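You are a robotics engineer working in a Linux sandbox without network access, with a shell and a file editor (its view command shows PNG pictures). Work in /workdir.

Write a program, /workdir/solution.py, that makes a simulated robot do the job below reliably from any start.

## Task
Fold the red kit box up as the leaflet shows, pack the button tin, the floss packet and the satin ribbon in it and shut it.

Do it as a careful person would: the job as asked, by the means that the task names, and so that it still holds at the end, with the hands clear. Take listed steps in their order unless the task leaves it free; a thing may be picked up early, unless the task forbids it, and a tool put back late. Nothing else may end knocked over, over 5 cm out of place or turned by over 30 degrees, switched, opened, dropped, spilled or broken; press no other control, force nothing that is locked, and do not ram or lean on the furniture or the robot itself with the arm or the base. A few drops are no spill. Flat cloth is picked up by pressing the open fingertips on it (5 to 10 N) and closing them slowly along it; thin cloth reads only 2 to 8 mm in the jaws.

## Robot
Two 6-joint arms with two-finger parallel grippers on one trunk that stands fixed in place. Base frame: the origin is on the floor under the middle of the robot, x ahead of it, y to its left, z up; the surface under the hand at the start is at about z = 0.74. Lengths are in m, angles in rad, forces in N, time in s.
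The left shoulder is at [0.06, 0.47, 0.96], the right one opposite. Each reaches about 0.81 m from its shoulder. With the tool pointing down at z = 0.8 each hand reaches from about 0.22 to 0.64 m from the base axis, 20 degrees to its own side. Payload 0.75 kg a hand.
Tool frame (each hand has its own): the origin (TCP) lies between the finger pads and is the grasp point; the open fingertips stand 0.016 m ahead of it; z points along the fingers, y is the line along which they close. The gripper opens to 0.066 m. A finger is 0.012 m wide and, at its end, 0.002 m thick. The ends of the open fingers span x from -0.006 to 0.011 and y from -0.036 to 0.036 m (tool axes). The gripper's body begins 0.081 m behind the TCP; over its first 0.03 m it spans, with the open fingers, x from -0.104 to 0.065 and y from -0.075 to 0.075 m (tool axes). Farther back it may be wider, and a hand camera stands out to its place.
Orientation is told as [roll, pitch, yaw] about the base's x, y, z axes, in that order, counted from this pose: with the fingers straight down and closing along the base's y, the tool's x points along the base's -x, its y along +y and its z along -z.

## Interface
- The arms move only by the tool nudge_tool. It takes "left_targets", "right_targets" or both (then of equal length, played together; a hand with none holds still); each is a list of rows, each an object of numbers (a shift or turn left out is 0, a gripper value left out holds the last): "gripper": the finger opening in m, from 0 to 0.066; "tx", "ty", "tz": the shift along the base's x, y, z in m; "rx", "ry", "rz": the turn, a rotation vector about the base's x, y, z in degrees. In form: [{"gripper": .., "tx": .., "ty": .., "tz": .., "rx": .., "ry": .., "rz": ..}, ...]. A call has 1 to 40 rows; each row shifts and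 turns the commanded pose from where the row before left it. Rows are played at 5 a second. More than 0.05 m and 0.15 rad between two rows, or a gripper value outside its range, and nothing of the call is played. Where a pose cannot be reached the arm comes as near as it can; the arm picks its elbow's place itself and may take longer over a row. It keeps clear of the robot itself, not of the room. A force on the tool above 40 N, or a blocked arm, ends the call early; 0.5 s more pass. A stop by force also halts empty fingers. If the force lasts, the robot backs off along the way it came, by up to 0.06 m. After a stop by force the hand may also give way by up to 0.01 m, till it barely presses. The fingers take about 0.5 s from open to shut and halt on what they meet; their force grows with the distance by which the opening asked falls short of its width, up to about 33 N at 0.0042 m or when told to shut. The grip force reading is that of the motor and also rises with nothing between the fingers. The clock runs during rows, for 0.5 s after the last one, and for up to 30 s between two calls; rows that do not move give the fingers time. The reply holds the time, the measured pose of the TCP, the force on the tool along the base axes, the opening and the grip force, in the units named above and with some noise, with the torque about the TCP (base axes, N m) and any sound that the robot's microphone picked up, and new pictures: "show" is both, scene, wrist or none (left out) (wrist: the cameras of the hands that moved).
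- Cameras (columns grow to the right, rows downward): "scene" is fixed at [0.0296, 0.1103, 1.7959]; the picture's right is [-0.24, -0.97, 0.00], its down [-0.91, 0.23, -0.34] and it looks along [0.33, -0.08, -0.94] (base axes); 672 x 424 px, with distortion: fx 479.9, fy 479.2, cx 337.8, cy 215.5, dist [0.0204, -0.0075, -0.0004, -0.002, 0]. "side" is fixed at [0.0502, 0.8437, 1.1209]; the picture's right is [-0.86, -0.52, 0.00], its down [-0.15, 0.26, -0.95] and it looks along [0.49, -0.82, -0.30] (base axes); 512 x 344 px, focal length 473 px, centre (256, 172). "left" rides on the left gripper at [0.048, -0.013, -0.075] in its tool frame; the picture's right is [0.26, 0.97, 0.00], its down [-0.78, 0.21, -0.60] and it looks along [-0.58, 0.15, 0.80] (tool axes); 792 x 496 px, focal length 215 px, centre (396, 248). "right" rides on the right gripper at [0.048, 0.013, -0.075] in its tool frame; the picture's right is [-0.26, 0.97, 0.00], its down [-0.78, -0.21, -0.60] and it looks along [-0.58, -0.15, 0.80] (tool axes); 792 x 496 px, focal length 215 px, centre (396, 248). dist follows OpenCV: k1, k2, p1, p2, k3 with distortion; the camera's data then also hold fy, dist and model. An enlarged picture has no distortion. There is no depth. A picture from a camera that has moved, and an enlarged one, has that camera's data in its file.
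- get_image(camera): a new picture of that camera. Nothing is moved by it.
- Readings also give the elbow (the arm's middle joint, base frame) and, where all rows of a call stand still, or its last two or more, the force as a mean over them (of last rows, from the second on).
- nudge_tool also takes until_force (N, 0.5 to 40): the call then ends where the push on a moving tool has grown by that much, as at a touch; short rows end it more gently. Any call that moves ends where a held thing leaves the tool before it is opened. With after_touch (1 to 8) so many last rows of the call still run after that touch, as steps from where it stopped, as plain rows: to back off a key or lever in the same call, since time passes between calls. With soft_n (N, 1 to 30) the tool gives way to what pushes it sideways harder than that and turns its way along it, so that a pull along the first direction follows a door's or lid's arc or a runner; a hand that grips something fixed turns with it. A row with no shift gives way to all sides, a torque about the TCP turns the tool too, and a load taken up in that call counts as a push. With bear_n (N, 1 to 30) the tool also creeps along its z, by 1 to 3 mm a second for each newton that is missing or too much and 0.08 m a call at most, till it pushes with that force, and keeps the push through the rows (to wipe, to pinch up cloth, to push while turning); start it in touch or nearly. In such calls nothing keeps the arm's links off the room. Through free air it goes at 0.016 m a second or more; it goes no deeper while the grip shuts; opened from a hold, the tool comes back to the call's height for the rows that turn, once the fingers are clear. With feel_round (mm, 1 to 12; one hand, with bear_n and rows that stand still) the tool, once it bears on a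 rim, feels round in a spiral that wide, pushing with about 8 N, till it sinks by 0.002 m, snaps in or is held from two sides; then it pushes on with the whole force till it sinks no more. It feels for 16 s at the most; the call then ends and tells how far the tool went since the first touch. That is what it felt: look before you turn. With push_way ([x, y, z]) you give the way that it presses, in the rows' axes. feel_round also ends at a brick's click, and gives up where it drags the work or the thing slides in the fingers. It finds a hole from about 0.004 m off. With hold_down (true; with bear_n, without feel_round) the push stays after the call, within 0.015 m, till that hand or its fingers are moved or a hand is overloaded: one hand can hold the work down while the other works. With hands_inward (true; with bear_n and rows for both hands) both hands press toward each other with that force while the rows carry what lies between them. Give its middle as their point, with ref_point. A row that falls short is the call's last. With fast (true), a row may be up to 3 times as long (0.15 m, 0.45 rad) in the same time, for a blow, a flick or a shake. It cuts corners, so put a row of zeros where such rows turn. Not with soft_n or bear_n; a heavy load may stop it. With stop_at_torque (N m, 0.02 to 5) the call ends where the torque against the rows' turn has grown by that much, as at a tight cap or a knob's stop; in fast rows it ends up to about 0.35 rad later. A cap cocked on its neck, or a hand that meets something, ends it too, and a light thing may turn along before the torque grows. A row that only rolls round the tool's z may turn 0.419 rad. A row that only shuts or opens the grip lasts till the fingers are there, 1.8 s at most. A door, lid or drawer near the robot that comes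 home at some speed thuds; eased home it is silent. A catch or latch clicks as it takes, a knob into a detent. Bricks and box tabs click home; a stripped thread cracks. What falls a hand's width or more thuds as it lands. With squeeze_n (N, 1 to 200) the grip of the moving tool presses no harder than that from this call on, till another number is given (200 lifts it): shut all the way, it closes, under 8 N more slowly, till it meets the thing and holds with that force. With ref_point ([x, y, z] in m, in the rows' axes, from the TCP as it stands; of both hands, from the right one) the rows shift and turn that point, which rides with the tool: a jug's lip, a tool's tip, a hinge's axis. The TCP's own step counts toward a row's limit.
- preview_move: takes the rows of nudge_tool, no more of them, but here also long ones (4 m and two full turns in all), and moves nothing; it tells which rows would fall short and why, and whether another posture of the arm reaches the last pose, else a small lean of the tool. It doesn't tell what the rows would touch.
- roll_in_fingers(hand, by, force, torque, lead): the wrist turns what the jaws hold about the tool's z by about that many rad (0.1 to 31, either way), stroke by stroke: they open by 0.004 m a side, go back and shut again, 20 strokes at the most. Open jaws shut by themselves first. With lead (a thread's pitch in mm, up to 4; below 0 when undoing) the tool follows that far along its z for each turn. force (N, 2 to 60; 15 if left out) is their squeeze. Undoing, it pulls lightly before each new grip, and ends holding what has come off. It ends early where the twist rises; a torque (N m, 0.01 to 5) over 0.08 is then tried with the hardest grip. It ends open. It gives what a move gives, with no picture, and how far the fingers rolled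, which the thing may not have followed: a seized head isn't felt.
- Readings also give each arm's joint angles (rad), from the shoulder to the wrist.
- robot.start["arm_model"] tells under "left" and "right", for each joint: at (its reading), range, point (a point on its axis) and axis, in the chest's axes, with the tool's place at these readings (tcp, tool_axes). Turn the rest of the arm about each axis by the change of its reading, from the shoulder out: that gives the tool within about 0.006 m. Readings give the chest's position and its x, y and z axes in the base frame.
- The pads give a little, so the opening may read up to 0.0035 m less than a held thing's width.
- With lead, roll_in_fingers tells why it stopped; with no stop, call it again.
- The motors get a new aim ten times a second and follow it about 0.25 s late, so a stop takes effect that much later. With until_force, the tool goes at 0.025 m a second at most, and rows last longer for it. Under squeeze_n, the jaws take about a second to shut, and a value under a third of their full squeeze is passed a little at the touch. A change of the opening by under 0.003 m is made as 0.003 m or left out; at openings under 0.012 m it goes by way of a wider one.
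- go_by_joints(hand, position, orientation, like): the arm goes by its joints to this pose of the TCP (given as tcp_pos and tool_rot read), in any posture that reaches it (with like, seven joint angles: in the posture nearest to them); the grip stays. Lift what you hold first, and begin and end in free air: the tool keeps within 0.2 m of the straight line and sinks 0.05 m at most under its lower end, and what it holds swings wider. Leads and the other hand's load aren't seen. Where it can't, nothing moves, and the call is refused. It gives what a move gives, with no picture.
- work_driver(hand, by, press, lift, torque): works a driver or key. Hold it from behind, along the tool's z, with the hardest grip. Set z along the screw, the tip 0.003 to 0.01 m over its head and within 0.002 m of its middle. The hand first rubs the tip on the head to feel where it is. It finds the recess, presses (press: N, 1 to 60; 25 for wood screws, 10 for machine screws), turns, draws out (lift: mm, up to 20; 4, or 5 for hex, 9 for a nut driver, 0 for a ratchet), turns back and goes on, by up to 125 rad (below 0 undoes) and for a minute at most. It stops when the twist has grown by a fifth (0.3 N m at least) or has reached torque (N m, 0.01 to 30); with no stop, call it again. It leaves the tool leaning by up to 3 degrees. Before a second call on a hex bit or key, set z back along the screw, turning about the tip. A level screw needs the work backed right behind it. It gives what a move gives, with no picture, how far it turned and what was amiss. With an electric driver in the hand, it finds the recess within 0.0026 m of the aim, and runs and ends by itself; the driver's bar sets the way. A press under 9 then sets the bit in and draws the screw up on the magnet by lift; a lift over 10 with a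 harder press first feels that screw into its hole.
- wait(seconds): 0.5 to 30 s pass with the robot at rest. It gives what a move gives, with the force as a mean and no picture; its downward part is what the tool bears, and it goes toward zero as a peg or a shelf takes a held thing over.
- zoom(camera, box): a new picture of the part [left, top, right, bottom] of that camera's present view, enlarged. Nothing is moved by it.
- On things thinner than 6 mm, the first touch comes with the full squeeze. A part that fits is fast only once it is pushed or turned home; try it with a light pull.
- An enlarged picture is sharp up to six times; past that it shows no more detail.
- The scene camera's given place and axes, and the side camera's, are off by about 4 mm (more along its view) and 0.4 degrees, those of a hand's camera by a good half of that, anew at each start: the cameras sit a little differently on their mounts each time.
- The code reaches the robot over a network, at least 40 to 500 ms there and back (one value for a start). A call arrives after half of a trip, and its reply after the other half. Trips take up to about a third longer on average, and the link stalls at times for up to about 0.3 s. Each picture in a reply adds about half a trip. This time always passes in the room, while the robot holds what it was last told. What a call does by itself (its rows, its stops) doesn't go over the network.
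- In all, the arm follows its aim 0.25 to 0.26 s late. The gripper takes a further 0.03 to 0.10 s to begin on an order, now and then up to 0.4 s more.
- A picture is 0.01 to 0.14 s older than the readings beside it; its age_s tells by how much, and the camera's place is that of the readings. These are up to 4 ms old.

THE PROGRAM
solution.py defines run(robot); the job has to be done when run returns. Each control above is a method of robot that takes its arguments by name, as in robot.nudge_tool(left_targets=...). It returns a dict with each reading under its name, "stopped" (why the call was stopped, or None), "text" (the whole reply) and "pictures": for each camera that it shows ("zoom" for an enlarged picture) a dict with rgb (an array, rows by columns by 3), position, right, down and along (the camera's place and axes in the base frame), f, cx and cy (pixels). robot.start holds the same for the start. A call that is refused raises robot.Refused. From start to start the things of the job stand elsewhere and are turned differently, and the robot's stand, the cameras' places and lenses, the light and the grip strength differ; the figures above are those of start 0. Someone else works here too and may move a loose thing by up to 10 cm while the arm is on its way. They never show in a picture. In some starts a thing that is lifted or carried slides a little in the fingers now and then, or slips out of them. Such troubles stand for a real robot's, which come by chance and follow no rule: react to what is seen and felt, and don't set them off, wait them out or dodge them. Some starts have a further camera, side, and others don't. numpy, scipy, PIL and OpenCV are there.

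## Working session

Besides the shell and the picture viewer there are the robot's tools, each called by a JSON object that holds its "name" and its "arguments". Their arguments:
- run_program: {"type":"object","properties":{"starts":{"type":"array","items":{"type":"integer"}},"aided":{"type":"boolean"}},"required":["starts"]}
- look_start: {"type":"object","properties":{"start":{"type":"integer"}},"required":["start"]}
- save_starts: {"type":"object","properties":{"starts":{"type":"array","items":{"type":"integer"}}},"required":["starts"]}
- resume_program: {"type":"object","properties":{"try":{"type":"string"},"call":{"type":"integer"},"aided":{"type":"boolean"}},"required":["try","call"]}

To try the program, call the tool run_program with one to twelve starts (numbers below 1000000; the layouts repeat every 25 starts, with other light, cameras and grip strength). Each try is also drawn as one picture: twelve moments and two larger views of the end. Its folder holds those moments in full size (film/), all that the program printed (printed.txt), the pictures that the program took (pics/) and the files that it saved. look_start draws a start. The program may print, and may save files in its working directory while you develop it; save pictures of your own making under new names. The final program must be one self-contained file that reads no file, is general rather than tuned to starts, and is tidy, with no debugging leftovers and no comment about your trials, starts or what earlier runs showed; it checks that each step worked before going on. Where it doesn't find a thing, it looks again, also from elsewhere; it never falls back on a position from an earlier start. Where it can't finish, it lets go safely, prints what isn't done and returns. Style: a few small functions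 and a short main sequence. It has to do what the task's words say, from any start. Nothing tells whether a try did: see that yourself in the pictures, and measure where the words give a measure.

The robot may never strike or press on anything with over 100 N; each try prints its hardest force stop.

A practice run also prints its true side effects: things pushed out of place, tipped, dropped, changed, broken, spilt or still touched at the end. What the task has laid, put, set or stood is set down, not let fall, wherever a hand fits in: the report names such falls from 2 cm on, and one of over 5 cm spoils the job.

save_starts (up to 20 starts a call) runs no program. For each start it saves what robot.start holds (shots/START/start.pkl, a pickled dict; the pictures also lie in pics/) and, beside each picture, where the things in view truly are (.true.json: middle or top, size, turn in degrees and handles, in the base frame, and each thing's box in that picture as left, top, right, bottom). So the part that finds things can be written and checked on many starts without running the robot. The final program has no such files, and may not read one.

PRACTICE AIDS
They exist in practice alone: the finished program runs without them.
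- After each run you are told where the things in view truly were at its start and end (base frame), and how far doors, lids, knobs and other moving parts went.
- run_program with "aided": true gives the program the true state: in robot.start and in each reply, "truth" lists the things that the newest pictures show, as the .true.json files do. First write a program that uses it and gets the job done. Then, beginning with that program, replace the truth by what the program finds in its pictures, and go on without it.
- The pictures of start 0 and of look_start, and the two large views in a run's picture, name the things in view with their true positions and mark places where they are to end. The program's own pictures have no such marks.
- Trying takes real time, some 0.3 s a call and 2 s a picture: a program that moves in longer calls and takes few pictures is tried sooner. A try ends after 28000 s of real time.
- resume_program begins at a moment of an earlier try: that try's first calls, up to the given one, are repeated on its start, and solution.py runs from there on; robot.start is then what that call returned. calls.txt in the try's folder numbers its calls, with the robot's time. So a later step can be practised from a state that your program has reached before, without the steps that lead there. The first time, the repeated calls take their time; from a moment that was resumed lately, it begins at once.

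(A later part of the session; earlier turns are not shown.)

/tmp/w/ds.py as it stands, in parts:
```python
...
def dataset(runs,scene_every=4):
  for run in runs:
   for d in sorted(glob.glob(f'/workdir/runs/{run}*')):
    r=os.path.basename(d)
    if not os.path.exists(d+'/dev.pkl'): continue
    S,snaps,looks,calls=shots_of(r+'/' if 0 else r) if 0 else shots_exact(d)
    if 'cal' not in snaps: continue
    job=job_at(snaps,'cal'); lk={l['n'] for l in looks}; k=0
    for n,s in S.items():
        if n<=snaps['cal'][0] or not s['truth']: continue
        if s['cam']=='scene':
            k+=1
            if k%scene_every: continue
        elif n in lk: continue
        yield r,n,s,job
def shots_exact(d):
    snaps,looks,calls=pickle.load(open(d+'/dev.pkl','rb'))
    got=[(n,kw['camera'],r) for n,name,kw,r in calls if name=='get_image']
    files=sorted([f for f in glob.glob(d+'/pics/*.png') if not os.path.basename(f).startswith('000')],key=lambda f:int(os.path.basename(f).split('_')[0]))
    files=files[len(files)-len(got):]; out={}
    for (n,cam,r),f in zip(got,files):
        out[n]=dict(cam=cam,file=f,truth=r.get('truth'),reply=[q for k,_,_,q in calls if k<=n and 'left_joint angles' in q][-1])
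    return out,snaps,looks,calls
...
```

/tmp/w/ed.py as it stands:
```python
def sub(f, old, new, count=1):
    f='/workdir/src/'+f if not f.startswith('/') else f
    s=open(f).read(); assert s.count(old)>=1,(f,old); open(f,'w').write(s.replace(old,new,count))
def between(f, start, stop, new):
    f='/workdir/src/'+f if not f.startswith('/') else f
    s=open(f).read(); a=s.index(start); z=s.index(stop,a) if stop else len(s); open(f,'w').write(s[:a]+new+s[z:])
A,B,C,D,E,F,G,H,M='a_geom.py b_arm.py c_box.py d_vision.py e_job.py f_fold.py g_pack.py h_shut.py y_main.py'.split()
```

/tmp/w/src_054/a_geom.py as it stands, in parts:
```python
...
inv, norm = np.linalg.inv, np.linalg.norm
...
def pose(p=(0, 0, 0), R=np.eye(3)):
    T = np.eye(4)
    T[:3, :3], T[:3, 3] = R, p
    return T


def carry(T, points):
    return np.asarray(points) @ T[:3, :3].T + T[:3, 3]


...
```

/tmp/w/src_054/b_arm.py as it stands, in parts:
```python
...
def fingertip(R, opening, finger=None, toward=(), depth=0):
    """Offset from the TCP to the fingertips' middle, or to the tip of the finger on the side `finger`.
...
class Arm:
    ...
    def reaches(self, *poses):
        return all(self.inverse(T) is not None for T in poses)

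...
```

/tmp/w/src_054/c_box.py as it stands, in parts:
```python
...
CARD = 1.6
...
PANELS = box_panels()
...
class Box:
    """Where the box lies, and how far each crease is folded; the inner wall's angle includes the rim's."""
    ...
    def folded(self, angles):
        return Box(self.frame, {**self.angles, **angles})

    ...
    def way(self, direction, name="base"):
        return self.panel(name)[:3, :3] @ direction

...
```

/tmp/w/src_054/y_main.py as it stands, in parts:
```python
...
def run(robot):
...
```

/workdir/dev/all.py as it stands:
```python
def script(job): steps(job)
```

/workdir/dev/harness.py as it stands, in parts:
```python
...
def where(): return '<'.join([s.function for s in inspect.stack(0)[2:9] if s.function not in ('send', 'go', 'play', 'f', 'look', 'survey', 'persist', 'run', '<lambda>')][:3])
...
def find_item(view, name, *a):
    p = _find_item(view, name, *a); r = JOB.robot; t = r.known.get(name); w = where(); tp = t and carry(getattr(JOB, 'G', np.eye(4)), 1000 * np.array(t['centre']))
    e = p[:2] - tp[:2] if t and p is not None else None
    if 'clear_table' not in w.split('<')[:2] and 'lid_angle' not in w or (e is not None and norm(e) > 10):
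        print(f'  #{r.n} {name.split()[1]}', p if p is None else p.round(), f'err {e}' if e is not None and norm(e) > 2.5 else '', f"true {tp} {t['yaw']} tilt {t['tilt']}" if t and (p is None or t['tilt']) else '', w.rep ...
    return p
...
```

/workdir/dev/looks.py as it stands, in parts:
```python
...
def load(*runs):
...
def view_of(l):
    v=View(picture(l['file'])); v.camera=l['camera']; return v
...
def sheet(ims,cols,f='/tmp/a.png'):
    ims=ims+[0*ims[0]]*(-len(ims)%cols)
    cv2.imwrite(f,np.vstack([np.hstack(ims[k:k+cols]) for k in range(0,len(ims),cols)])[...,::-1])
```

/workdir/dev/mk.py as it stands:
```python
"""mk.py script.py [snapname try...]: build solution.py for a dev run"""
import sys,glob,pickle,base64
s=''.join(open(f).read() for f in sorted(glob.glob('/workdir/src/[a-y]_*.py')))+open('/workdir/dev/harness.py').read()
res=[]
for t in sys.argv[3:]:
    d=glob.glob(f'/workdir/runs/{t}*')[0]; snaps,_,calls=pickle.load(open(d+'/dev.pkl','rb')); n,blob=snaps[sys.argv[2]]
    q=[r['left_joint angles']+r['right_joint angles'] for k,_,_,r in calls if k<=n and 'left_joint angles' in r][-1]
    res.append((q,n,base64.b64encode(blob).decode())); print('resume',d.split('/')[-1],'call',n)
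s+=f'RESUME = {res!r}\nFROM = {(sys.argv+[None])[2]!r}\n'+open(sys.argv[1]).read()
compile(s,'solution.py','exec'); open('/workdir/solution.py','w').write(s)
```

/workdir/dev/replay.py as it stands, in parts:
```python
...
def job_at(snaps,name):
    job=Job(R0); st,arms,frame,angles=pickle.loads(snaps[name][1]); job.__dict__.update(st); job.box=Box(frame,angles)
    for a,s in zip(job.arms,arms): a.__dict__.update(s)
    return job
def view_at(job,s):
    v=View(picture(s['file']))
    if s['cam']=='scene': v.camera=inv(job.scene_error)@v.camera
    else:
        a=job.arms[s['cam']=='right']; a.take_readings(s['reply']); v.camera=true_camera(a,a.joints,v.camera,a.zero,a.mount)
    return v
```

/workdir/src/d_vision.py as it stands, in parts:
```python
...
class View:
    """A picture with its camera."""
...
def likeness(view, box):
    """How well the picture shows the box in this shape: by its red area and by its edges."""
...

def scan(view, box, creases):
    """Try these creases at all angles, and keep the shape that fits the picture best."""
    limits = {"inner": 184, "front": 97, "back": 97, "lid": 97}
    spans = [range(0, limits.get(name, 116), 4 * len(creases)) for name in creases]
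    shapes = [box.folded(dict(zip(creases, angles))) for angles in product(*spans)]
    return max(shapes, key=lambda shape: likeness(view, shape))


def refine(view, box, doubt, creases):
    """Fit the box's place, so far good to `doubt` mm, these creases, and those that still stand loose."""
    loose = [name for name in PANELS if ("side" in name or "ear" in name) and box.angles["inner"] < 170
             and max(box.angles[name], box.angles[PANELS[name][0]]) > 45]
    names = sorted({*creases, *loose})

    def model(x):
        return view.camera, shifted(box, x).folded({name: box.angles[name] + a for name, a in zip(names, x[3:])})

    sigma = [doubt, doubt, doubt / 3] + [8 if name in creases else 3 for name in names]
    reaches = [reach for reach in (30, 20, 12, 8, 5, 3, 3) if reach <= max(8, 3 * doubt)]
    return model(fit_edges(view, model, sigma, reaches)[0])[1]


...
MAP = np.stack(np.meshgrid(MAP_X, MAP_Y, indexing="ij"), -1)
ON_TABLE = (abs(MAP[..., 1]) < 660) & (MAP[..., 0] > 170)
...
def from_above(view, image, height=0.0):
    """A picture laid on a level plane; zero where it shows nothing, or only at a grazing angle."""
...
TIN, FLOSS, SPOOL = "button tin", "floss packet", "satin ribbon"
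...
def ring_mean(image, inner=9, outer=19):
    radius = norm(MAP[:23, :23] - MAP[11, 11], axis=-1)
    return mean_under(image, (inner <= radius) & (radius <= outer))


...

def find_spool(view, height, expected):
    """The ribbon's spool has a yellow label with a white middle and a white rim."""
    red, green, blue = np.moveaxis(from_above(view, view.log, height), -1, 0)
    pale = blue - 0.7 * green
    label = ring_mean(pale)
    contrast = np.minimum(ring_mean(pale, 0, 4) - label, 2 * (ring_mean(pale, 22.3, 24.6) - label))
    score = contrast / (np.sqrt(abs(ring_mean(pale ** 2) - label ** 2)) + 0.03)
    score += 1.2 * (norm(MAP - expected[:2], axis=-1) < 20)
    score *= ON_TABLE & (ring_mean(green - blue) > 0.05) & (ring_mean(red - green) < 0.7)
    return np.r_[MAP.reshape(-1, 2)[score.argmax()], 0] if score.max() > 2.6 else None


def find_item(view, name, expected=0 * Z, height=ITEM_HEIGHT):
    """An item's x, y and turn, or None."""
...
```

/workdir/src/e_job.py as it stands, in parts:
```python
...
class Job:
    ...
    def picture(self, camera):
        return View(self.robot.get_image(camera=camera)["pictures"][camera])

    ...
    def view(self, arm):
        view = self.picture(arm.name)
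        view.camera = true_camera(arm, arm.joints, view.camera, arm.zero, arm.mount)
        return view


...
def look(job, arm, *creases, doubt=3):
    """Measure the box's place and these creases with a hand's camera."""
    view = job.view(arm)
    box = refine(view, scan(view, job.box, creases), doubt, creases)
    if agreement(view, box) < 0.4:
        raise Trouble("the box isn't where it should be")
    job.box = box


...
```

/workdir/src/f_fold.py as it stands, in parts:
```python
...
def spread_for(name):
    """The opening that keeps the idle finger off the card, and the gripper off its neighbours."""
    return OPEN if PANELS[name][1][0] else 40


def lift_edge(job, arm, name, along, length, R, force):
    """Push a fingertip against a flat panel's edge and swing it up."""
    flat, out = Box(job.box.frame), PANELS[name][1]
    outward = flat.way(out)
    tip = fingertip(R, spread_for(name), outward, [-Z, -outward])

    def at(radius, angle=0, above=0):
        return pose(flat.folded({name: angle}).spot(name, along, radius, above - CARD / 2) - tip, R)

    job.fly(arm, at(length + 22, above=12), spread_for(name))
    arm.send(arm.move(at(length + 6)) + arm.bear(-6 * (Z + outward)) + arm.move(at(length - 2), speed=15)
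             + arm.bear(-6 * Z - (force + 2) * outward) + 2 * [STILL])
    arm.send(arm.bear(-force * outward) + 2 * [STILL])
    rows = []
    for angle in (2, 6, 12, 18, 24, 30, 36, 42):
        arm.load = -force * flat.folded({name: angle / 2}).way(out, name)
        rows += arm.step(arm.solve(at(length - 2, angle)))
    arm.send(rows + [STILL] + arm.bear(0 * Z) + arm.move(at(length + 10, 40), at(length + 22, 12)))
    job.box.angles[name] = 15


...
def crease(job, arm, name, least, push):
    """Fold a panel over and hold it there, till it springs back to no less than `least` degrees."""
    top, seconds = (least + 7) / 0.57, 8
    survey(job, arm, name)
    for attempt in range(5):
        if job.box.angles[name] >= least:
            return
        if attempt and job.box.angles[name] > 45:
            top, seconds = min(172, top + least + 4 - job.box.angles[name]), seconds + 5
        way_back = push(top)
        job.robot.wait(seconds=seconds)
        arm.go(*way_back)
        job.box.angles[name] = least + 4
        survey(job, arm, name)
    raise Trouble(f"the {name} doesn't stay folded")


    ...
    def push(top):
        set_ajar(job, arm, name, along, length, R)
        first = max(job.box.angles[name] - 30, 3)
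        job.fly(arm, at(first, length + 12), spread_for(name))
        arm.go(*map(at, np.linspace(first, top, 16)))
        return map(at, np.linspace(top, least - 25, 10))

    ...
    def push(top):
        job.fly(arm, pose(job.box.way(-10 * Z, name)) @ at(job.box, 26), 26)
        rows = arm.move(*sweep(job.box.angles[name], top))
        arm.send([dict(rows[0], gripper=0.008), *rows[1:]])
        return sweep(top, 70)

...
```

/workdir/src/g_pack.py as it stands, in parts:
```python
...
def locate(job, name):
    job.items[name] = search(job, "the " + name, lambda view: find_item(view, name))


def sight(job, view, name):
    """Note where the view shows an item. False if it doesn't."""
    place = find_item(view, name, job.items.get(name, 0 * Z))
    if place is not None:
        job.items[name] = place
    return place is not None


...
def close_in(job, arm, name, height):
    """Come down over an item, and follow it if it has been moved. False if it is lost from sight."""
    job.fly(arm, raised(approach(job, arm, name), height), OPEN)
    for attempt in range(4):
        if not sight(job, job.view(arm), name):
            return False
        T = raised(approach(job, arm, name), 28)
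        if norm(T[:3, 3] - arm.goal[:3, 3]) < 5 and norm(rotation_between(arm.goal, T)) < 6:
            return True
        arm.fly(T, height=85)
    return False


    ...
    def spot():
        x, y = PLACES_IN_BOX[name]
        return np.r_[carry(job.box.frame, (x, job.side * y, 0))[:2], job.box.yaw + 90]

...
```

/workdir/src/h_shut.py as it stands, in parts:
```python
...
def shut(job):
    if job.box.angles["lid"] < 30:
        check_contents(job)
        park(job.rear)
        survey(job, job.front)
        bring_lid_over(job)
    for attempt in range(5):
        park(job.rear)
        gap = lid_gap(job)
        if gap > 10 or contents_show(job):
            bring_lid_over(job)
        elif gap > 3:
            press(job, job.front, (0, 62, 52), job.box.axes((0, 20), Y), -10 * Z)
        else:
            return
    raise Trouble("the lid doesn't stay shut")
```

View /tmp/a.png

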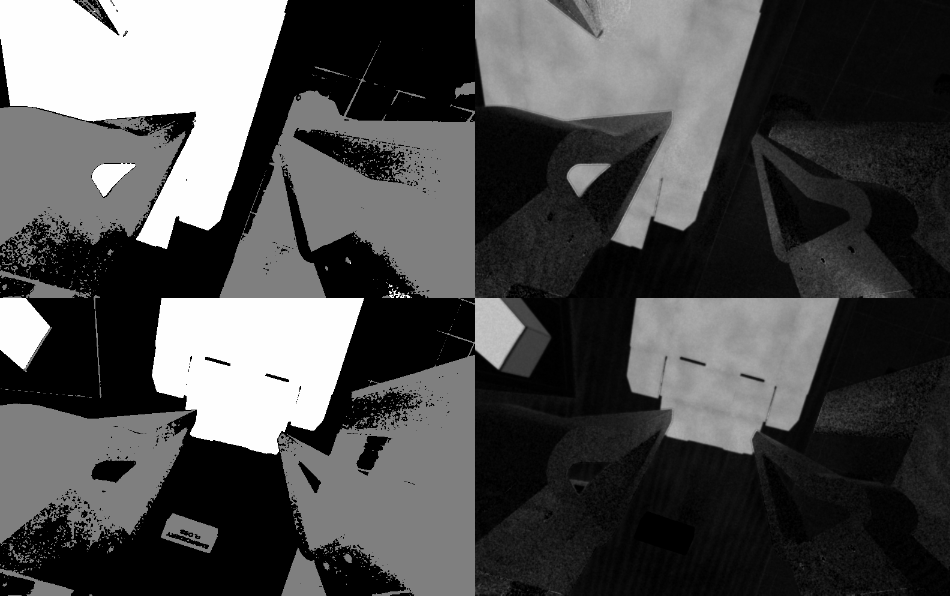

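```bash
cd /workdir && cat > /tmp/w/e1.py <<'E'
exec(open('/tmp/w/ed.py').read())
between(D,'def scan(','def refine(','''def angles_to_try(name, step):
    low = -60 if "ear" in name.split() else 0
    return range(low, {"inner": 184, "front": 97, "back": 97, "lid": 97}.get(name, 116), step)


def scan(view, box, creases):
    """Try these creases at all angles. Two shapes can look alike, so keep the best one and its best rival."""
    trials = product(*(angles_to_try(name, 4 * len(creases)) for name in creases))
    ranked = sorted(trials, key=lambda angles: -likeness(view, box.folded(dict(zip(creases, angles)))))
    rivals = [angles for angles in ranked if norm(np.subtract(angles, ranked[0])) > 14]
    return [box.folded(dict(zip(creases, angles))) for angles in ranked[:1] + rivals[:1]]


''')
sub(E,'''    box = refine(view, scan(view, job.box, creases), doubt, creases)
''','''    box = max((refine(view, shape, doubt, creases) for shape in scan(view, job.box, creases)), key=partial(likeness, view))
''')
E
python3 /tmp/w/e1.py; cat > /tmp/w/lk.py <<'E'
"""lk.py part run...: look accuracy"""
exec(open('/workdir/dev/looks.py').read())
part=int(sys.argv[1]); L=[l for l in load(*sys.argv[2:]) if len(l['creases'])==1][part::2]; E=[]
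for l in L:
    if l['run']=='055_start7' and l['n']>140: continue
    v=view_of(l); c=l['creases'][0]; t=l['true'][1][c]
    R=[refine(v,s,l['doubt'],l['creases']) for s in scan(v,Box(*l['belief']),l['creases'])]; K=[likeness(v,b) for b in R]
    e0=R[0].angles[c]-t; e=R[int(np.argmax(K))].angles[c]-t; E.append((e0,e))
    if max(abs(e0),abs(e))>5 or (abs(R[1].angles[c]-R[0].angles[c])>10 and K[0]-K[1]<60): print(l['run'][4:],l['n'],c,'true',round(t),[(round(b.angles[c]),round(k)) for b,k in zip(R,K)],c in l['seen'],flush=True)
print(len(E),(abs(np.array(E))>5).sum(axis=0))
E
(timeout 570 python3 /tmp/w/lk.py 0 055 > /tmp/w/o0 2>&1 & timeout 570 python3 /tmp/w/lk.py 1 055 > /tmp/w/o1 2>&1; wait); cat /tmp/w/o0 /tmp/w/o1
```

```text
start10 108 near front ear true -10 [(-11, 4947), (-1, 4890)] True
start10 128 inner true 0 [(7, 3775), (11, 3771)] True
start10 231 near back ear true 99 [(99, 6637), (49, 6593)] True
start11 113 far side true 0 [(-1, 5562), (66, 5509)] True
start11 196 front true 48 [(42, 3528), (54, 3229)] True
start11 254 near back ear true -10 [(-11, 6905), (1, 6851)] True
start2 89 far side true 6 [(6, 5586), (58, 5541)] True
start28 240 near back ear true 99 [(97, 6475), (47, 6439)] True
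start4 245 far back ear true 98 [(98, 6803), (44, 6756)] True
start4 265 near back ear true 98 [(99, 6636), (48, 6586)] True
start7 77 near side true 1 [(67, 5724), (-1, 5808)] True
start7 88 near side true 26 [(24, 8373), (20, 8386)] True
start8 122 near front ear true 73 [(73, 4799), (88, 4740)] True
start9 83 far side true 0 [(-1, 5739), (67, 5680)] True
start9 114 near front ear true 73 [(73, 4887), (88, 4833)] True
140 [3 3]
start10 83 far side true 0 [(0, 5489), (65, 5436)] True
start10 114 near front ear true 73 [(74, 4749), (87, 4696)] True
start10 134 inner true 0 [(6, 3813), (9, 3802)] True
start10 167 front true 48 [(45, 3558), (42, 3559)] True
start10 225 near back ear true -10 [(-10, 6856), (1, 6802)] True
start11 179 inner true 74 [(78, 3033), (160, 2977)] True
start11 240 far back ear true 99 [(99, 6896), (45, 6857)] True
start11 260 near back ear true 99 [(99, 6690), (48, 6647)] True
start2 65 far side true 0 [(-1, 5402), (64, 5344)] True
start2 115 near front ear true 74 [(74, 4580), (84, 4539)] True
start2 216 far back ear true 98 [(100, 6611), (44, 6571)] True
start2 236 near back ear true 98 [(100, 6478), (48, 6445)] True
start4 88 far side true 0 [(0, 5469), (65, 5421)] True
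start4 119 near front ear true 73 [(74, 4687), (88, 4636)] True
start4 181 front true 48 [(43, 3594), (59, 3114)] True
start7 71 near side true 0 [(22, 8259), (-1, 8535)] True
start7 83 near side true 1 [(0, 5918), (69, 5861)] True
start8 228 far back ear true 99 [(100, 6913), (48, 6868)] True
start8 248 near back ear true 97 [(98, 6791), (50, 6759)] True
start9 220 far back ear true 100 [(100, 6890), (48, 6856)] True
start9 240 near back ear true 97 [(98, 6752), (48, 6717)] True
start9 259 far wing true 14 [(15, 5850), (5, 5818)] True
139 [3 3]
```

```bash
cd /workdir && cat > /tmp/w/e1.py <<'E'
exec(open('/tmp/w/ed.py').read())
sub(F,'''    top, seconds = (least + 7) / 0.57, 8
''','''    top, extra, seconds = (least + 7) / 0.57, 0, 8
''')
sub(F,'''            top, seconds = min(172, top + least + 4 - job.box.angles[name]), seconds + 5
        way_back = push(top)
''','''            extra, seconds = min(9, extra + least + 4 - job.box.angles[name]), seconds + 5
        way_back = push(min(172, top + extra))
''')
sub(F,'''def lift_edge(job, arm, name, along, length, R, force):
    """Push a fingertip against a flat panel's edge and swing it up."""
    flat, out = Box(job.box.frame), PANELS[name][1]
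    outward = flat.way(out)
    tip = fingertip(R, spread_for(name), outward, [-Z, -outward])

    def at(radius, angle=0, above=0):
        return pose(flat.folded({name: angle}).spot(name, along, radius, above - CARD / 2) - tip, R)

''','''def lift_edge(job, arm, name, along, length, R, force):
    """Push a fingertip against a flat panel's edge and swing it up, if the hand gets there."""
    flat, out = Box(job.box.frame), PANELS[name][1]
    outward = flat.way(out)
    tip = fingertip(R, spread_for(name), outward, [-Z, -outward])

    def at(radius, angle=0, above=0):
        return pose(flat.folded({name: angle}).spot(name, along, radius, above - CARD / 2) - tip, R)

    if not arm.reaches(at(length + 22), at(length - 2), at(length - 2, 42), at(length + 22, above=80)):
        return
''')
sub(G,'''def sight(job, view, name):
    """Note where the view shows an item. False if it doesn't."""
    place = find_item(view, name, job.items.get(name, 0 * Z))
''','''def sight(job, view, name, expected=None):
    """Note where the view shows an item. False if it doesn't."""
    place = find_item(view, name, job.items.get(name, 0 * Z) if expected is None else expected)
''')
sub(G,'''    if not sight(job, job.view(arm), name):
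        locate(job, name)


def relocate''','''    if not sight(job, job.view(arm), name, place):
        locate(job, name)


def relocate''')
sub(H,'elif gap > 3:','elif gap > 4:')
E
python3 /tmp/w/e1.py; cat > /tmp/w/r9.py <<'E'
exec(open('/tmp/w/ds.py').read())
src=open('/workdir/src/d_vision.py').read(); a=src.index('def find_spool'); z=src.index('    return np.r_[MAP.reshape(-1, 2)[score')
exec(src[a:z]+'    return score\n')
ims=[]
for run,n in [('055_start11',421),('055_start4',417),('055_start8',397),('055_start7',31),('055_start7',42),('055_start7',45),('055_start7',48)]:
    S,snaps,*_=shots_exact(f'/workdir/runs/{run}'); job=job_at(snaps,'cal'); s=S[n]; v=view_at(job,s); t=[t for t in s['truth'] if t['name']==SPOOL]
    c=carry(job.G,1000*np.array(t[0]['centre'])) if t else np.array([552,-458,0]); sc=find_spool(v,18,0*Z); d=norm(MAP-c[:2],axis=-1)
    print(run,n,s['cam'],np.where(d<20,sc,0).max().round(1),np.where(d>40,sc,0).max().round(1))
    i,j=int(c[0]/2.5),int((c[1]+750)/2.5); N=22; ims.append(cv2.resize(from_above(v,v.rgb,18)[i-N:i+N,j-N:j+N],None,fx=4,fy=4))
sheet(ims,7)
E
python3 /tmp/w/r9.py
```

```text
055_start11 421 right 2.5 0.8
055_start4 417 right 2.4 0.9
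055_start8 397 right 1.9 1.4
055_start7 31 scene 0.3 1.2
055_start7 42 left 0.0 1.1
055_start7 45 right 1.1 1.0
055_start7 48 right 6.0 1.0
```

View /tmp/a.png

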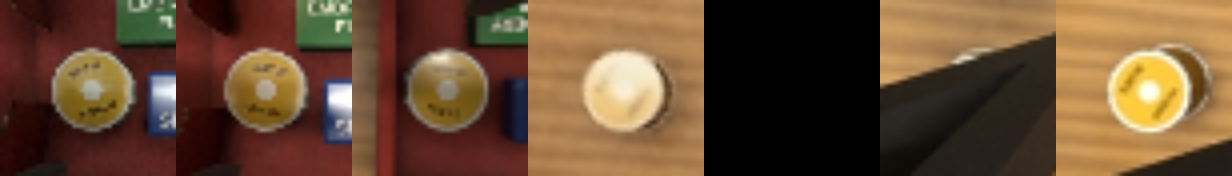

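```bash
cd /workdir && cat > /tmp/w/e1.py <<'E'
exec(open('/tmp/w/ed.py').read())
sub(D,'''    label = ring_mean(pale)
    contrast = np.minimum(ring_mean(pale, 0, 4) - label, 2 * (ring_mean(pale, 22.3, 24.6) - label))
''','''    label, rim = ring_mean(pale), np.maximum(ring_mean(pale, 22.3, 24.6), ring_mean(pale, 23.7, 25.6))
    contrast = np.minimum(ring_mean(pale, 0, 4) - label, 2 * (rim - label))
''')
E
python3 /tmp/w/e1.py; python3 /tmp/w/r9.py; cat > /tmp/w/r10.py <<'E'
exec(open('/tmp/w/ds.py').read())
src=open('/workdir/src/d_vision.py').read(); a=src.index('def find_spool'); z=src.index('    return np.r_[MAP.reshape(-1, 2)[score')
exec(src[a:z]+'    return score\n')
T=[];Fa=[]
for r,n,s,job in dataset(['055','052_start[01356]'],1):
    v=view_at(job,s); t=[t for t in s['truth'] if t['name']==SPOOL]
    c=carry(job.G,1000*np.array(t[0]['centre'])) if t else np.array([0,0,0]); sc=find_spool(v,18,0*Z); d=norm(MAP-c[:2],axis=-1)
    f=np.where(d>40,sc,0); Fa.append(f.max())
    if f.max()>2 and not (t and t[0]['centre'][2]>.76): print('false',r,n,s['cam'],f.max().round(1),MAP.reshape(-1,2)[f.argmax()],c.round())
    if t and s['cam']!='scene' and norm(c[:2]-v.camera[:2,3])<100 and t[0]['centre'][2]<.76: T.append(np.where(d<20,sc,0).max())
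print(len(Fa),np.percentile(Fa,[50,90,99]),np.sort(T)[:30])
E
python3 /tmp/w/r10.py
```

```text
055_start11 421 right 2.5 1.0
055_start4 417 right 2.4 0.9
055_start8 397 right 1.9 1.4
055_start7 31 scene 0.3 1.2
055_start7 42 left 0.0 1.2
055_start7 45 right 1.1 1.0
055_start7 48 right 6.0 1.1
false 055_start11 347 scene 2.0 [ 442.5 -652.5] [ 455. -431.  749.]
false 055_start11 355 scene 2.0 [ 445. -655.] [ 455. -431.  749.]
false 055_start28 177 scene 2.7 [ 190. -455.] [ 447. -433.  749.]
false 055_start4 28 scene 2.5 [ 265. -585.] [ 438. -323.  749.]
false 055_start4 31 scene 2.7 [ 265. -585.] [ 438. -323.  749.]
false 055_start4 420 scene 2.6 [ 267.5 -582.5] [415. -37. 751.]
false 055_start4 423 scene 2.5 [ 265.  -582.5] [415. -37. 751.]
false 055_start4 451 scene 2.3 [ 267.5 -580. ] [417. -41. 751.]
false 055_start8 283 scene 2.0 [ 490.  -647.5] [ 574. -217.  749.]
false 052_start0 27 scene 2.4 [ 337.5 -600. ] [ 413. -464.  749.]
false 052_start0 327 scene 2.4 [ 337.5 -597.5] [ 413. -464.  749.]
false 052_start0 439 scene 2.4 [ 337.5 -602.5] [418. -40. 751.]
false 052_start1 154 scene 2.1 [260.  607.5] [ 401. -423.  749.]
false 052_start11 59 scene 2.0 [ 517.5 -652.5] [ 455. -432.  749.]
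false 052_start11 391 scene 2.2 [ 445. -650.] [ 455. -432.  749.]
false 052_start6 27 scene 3.4 [250.  597.5] [ 470. -405.  749.]
false 052_start6 30 scene 3.6 [250. 600.] [ 470. -405.  749.]
false 052_start6 36 scene 3.4 [252.5 597.5] [ 470. -405.  749.]
false 052_start6 430 scene 4.0 [252.5 602.5] [412. -47. 751.]
690 [1.1 1.7 2.5] [1.9 2.4 2.4 2.5 2.6 2.6 3.2 3.4 3.5 4.9 5.1 5.3 5.4 5.4 5.4 5.5 5.6 5.7 5.7 5.7 5.7 5.8 5.8 5.8 5.8 5.8 5.9 5.9 5.9 6. ]
```

```bash
cd /workdir && cat > /tmp/w/e1.py <<'E'
exec(open('/tmp/w/ed.py').read())
sub(D,'''    label, rim = ring_mean(pale), np.maximum(ring_mean(pale, 22.3, 24.6), ring_mean(pale, 23.7, 25.6))
''','''    label, rim = ring_mean(pale), ring_mean(pale, 22.3, 24.6)
''')
E
python3 /tmp/w/e1.py; cat > /tmp/w/r10.py <<'E'
exec(open('/tmp/w/ds.py').read())
src=open('/workdir/src/d_vision.py').read(); a=src.index('def find_spool'); z=src.index('    return np.r_[MAP.reshape(-1, 2)[score')
exec(src[a:z]+'    return score,np.array([red,green,blue]),contrast\n')
R=[]
def rec(tag,v,c,kind):
    sc,rgb,con=find_spool(v,18,0*Z); d=norm(MAP-c[:2],axis=-1)
    for k,m in (('T',d<(15 if kind else 25)),('F',d>45)):
        f=np.where(m,sc,0); i,j=np.unravel_index(f.argmax(),f.shape)
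        if f.max()>1.3 and 22<=i<338 and 22<=j<578: R.append((k,tag,f.max(),rgb[:,i-22:i+23,j-22:j+23].copy()))
for r,n,s,job in dataset(['055','052_start[01356]'],1):
    t=[t for t in s['truth'] if t['name']==SPOOL]
    if t and t[0]['centre'][2]>.76: continue
    c=carry(job.G,1000*np.array(t[0]['centre'])) if t else np.array([0,0,0]); rec((r,n,s['cam']),view_at(job,s),c,1)
for s in sorted(int(d.split('/')[-1]) for d in glob.glob('/workdir/shots/*')):
    T={}
    for f in glob.glob(f'/workdir/shots/{s}/pics/*.true.json'):
        t=json.load(open(f)); t=t if isinstance(t,list) else t.get('things',t)
        for x in t: T[x['name']]=x
    for cam in ('scene','right'): rec((s,0,cam),View(picture(f'/workdir/shots/{s}/pics/000_{cam}.png')),1000*np.array(T[SPOOL]['centre']) if SPOOL in T else np.zeros(3),0)
pickle.dump(R,open('/tmp/w/spool.pkl','wb'))
def im(x):
    a=cv2.resize(np.uint8(np.clip(np.exp(np.moveaxis(x[3],0,-1))-6,0,255)),(120,120)); cv2.putText(a,f'{x[0]}{x[2]:.1f}',(2,12),0,.45,(255,255,255),1); return a
Fs=sorted([x for x in R if x[0]=='F'],key=lambda x:-x[2]); Ts=sorted([x for x in R if x[0]=='T'],key=lambda x:x[2])
print(len(Fs),len(Ts)); sheet([im(x) for x in Fs[:22]+Ts[:66:2]],11)
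E
python3 /tmp/w/r10.py
```

```text
193 384
```

View /tmp/a.png

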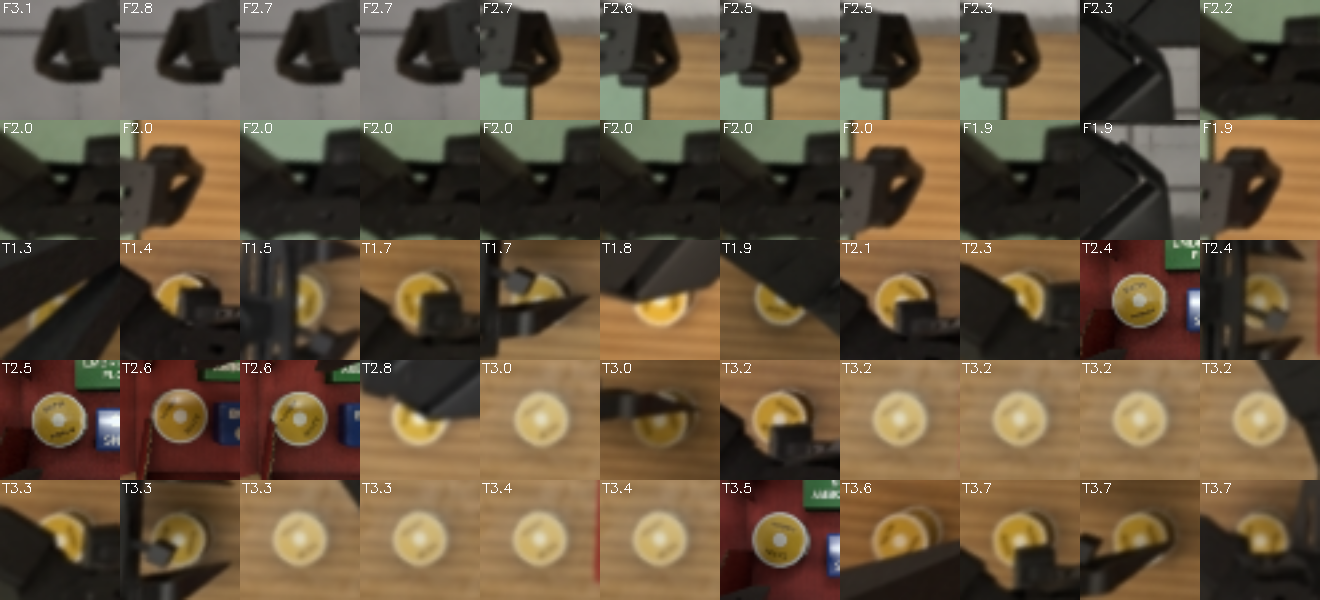

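```bash
cd /workdir && cat > /tmp/w/r11.py <<'E'
exec(open('/workdir/dev/looks.py').read())
R=pickle.load(open('/tmp/w/spool.pkl','rb')); out={'T':[],'F':[]}
for k,tag,s,rgb in R:
    r,g,b=(ring_mean(c)[22,22] for c in rgb); out[k].append((s,np.exp(r),r-b,g-b,r-g))
T,Fa=np.array(out['T']),np.array(out['F']); np.set_printoptions(precision=2)
print(np.percentile(T[T[:,0]>2.2],[0,2,50,98,100],axis=0))
for lim in (50,60,70,80):
    ok=(Fa[:,1]>lim)&(Fa[:,3]>0.15); print(lim,np.sort(Fa[ok,0])[::-1][:6])
E
python3 /tmp/w/r11.py
```

```text
[[  2.29  52.65   0.53   0.4    0.13]
 [  2.54  91.75   0.54   0.41   0.13]
 [  4.76 179.16   1.17   0.93   0.23]
 [  7.73 225.13   1.55   1.25   0.31]
 [  8.77 243.7    1.63   1.32   0.32]]
50 [1.81 1.68 1.6  1.53 1.52 1.52]
60 [1.81 1.68 1.6  1.53 1.52 1.47]
70 [1.81 1.6  1.44 1.33 1.3 ]
80 [1.81 1.33 1.3 ]
```

```bash
cd /workdir && cat > /tmp/w/e1.py <<'E'
exec(open('/tmp/w/ed.py').read())
sub(D,'''    score *= ON_TABLE & (ring_mean(green - blue) > 0.05) & (ring_mean(red - green) < 0.7)
''','''    score *= ON_TABLE & (ring_mean(red) > np.log(60)) & (ring_mean(green - blue) > 0.15) & (ring_mean(red - green) < 0.55)
''')
sub(D,'score.max() > 2.6','score.max() > 2.3')
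sub(D,'score += 1.2 * (norm','score += 0.9 * (norm')
# quieter harness
sub('/workdir/dev/harness.py',"    if 'clear_table' not in w.split('<')[:2] and 'lid_angle' not in w or (e is not None and norm(e) > 10):","    if not {'clear_table', 'check_contents'} & set(w.split('<')[:2]) and 'contents_show' not in w or (e is not None and norm(e) > 12):")
E
python3 /tmp/w/e1.py; python3 dev/mk.py dev/all.py
```

```text
(no output)
```

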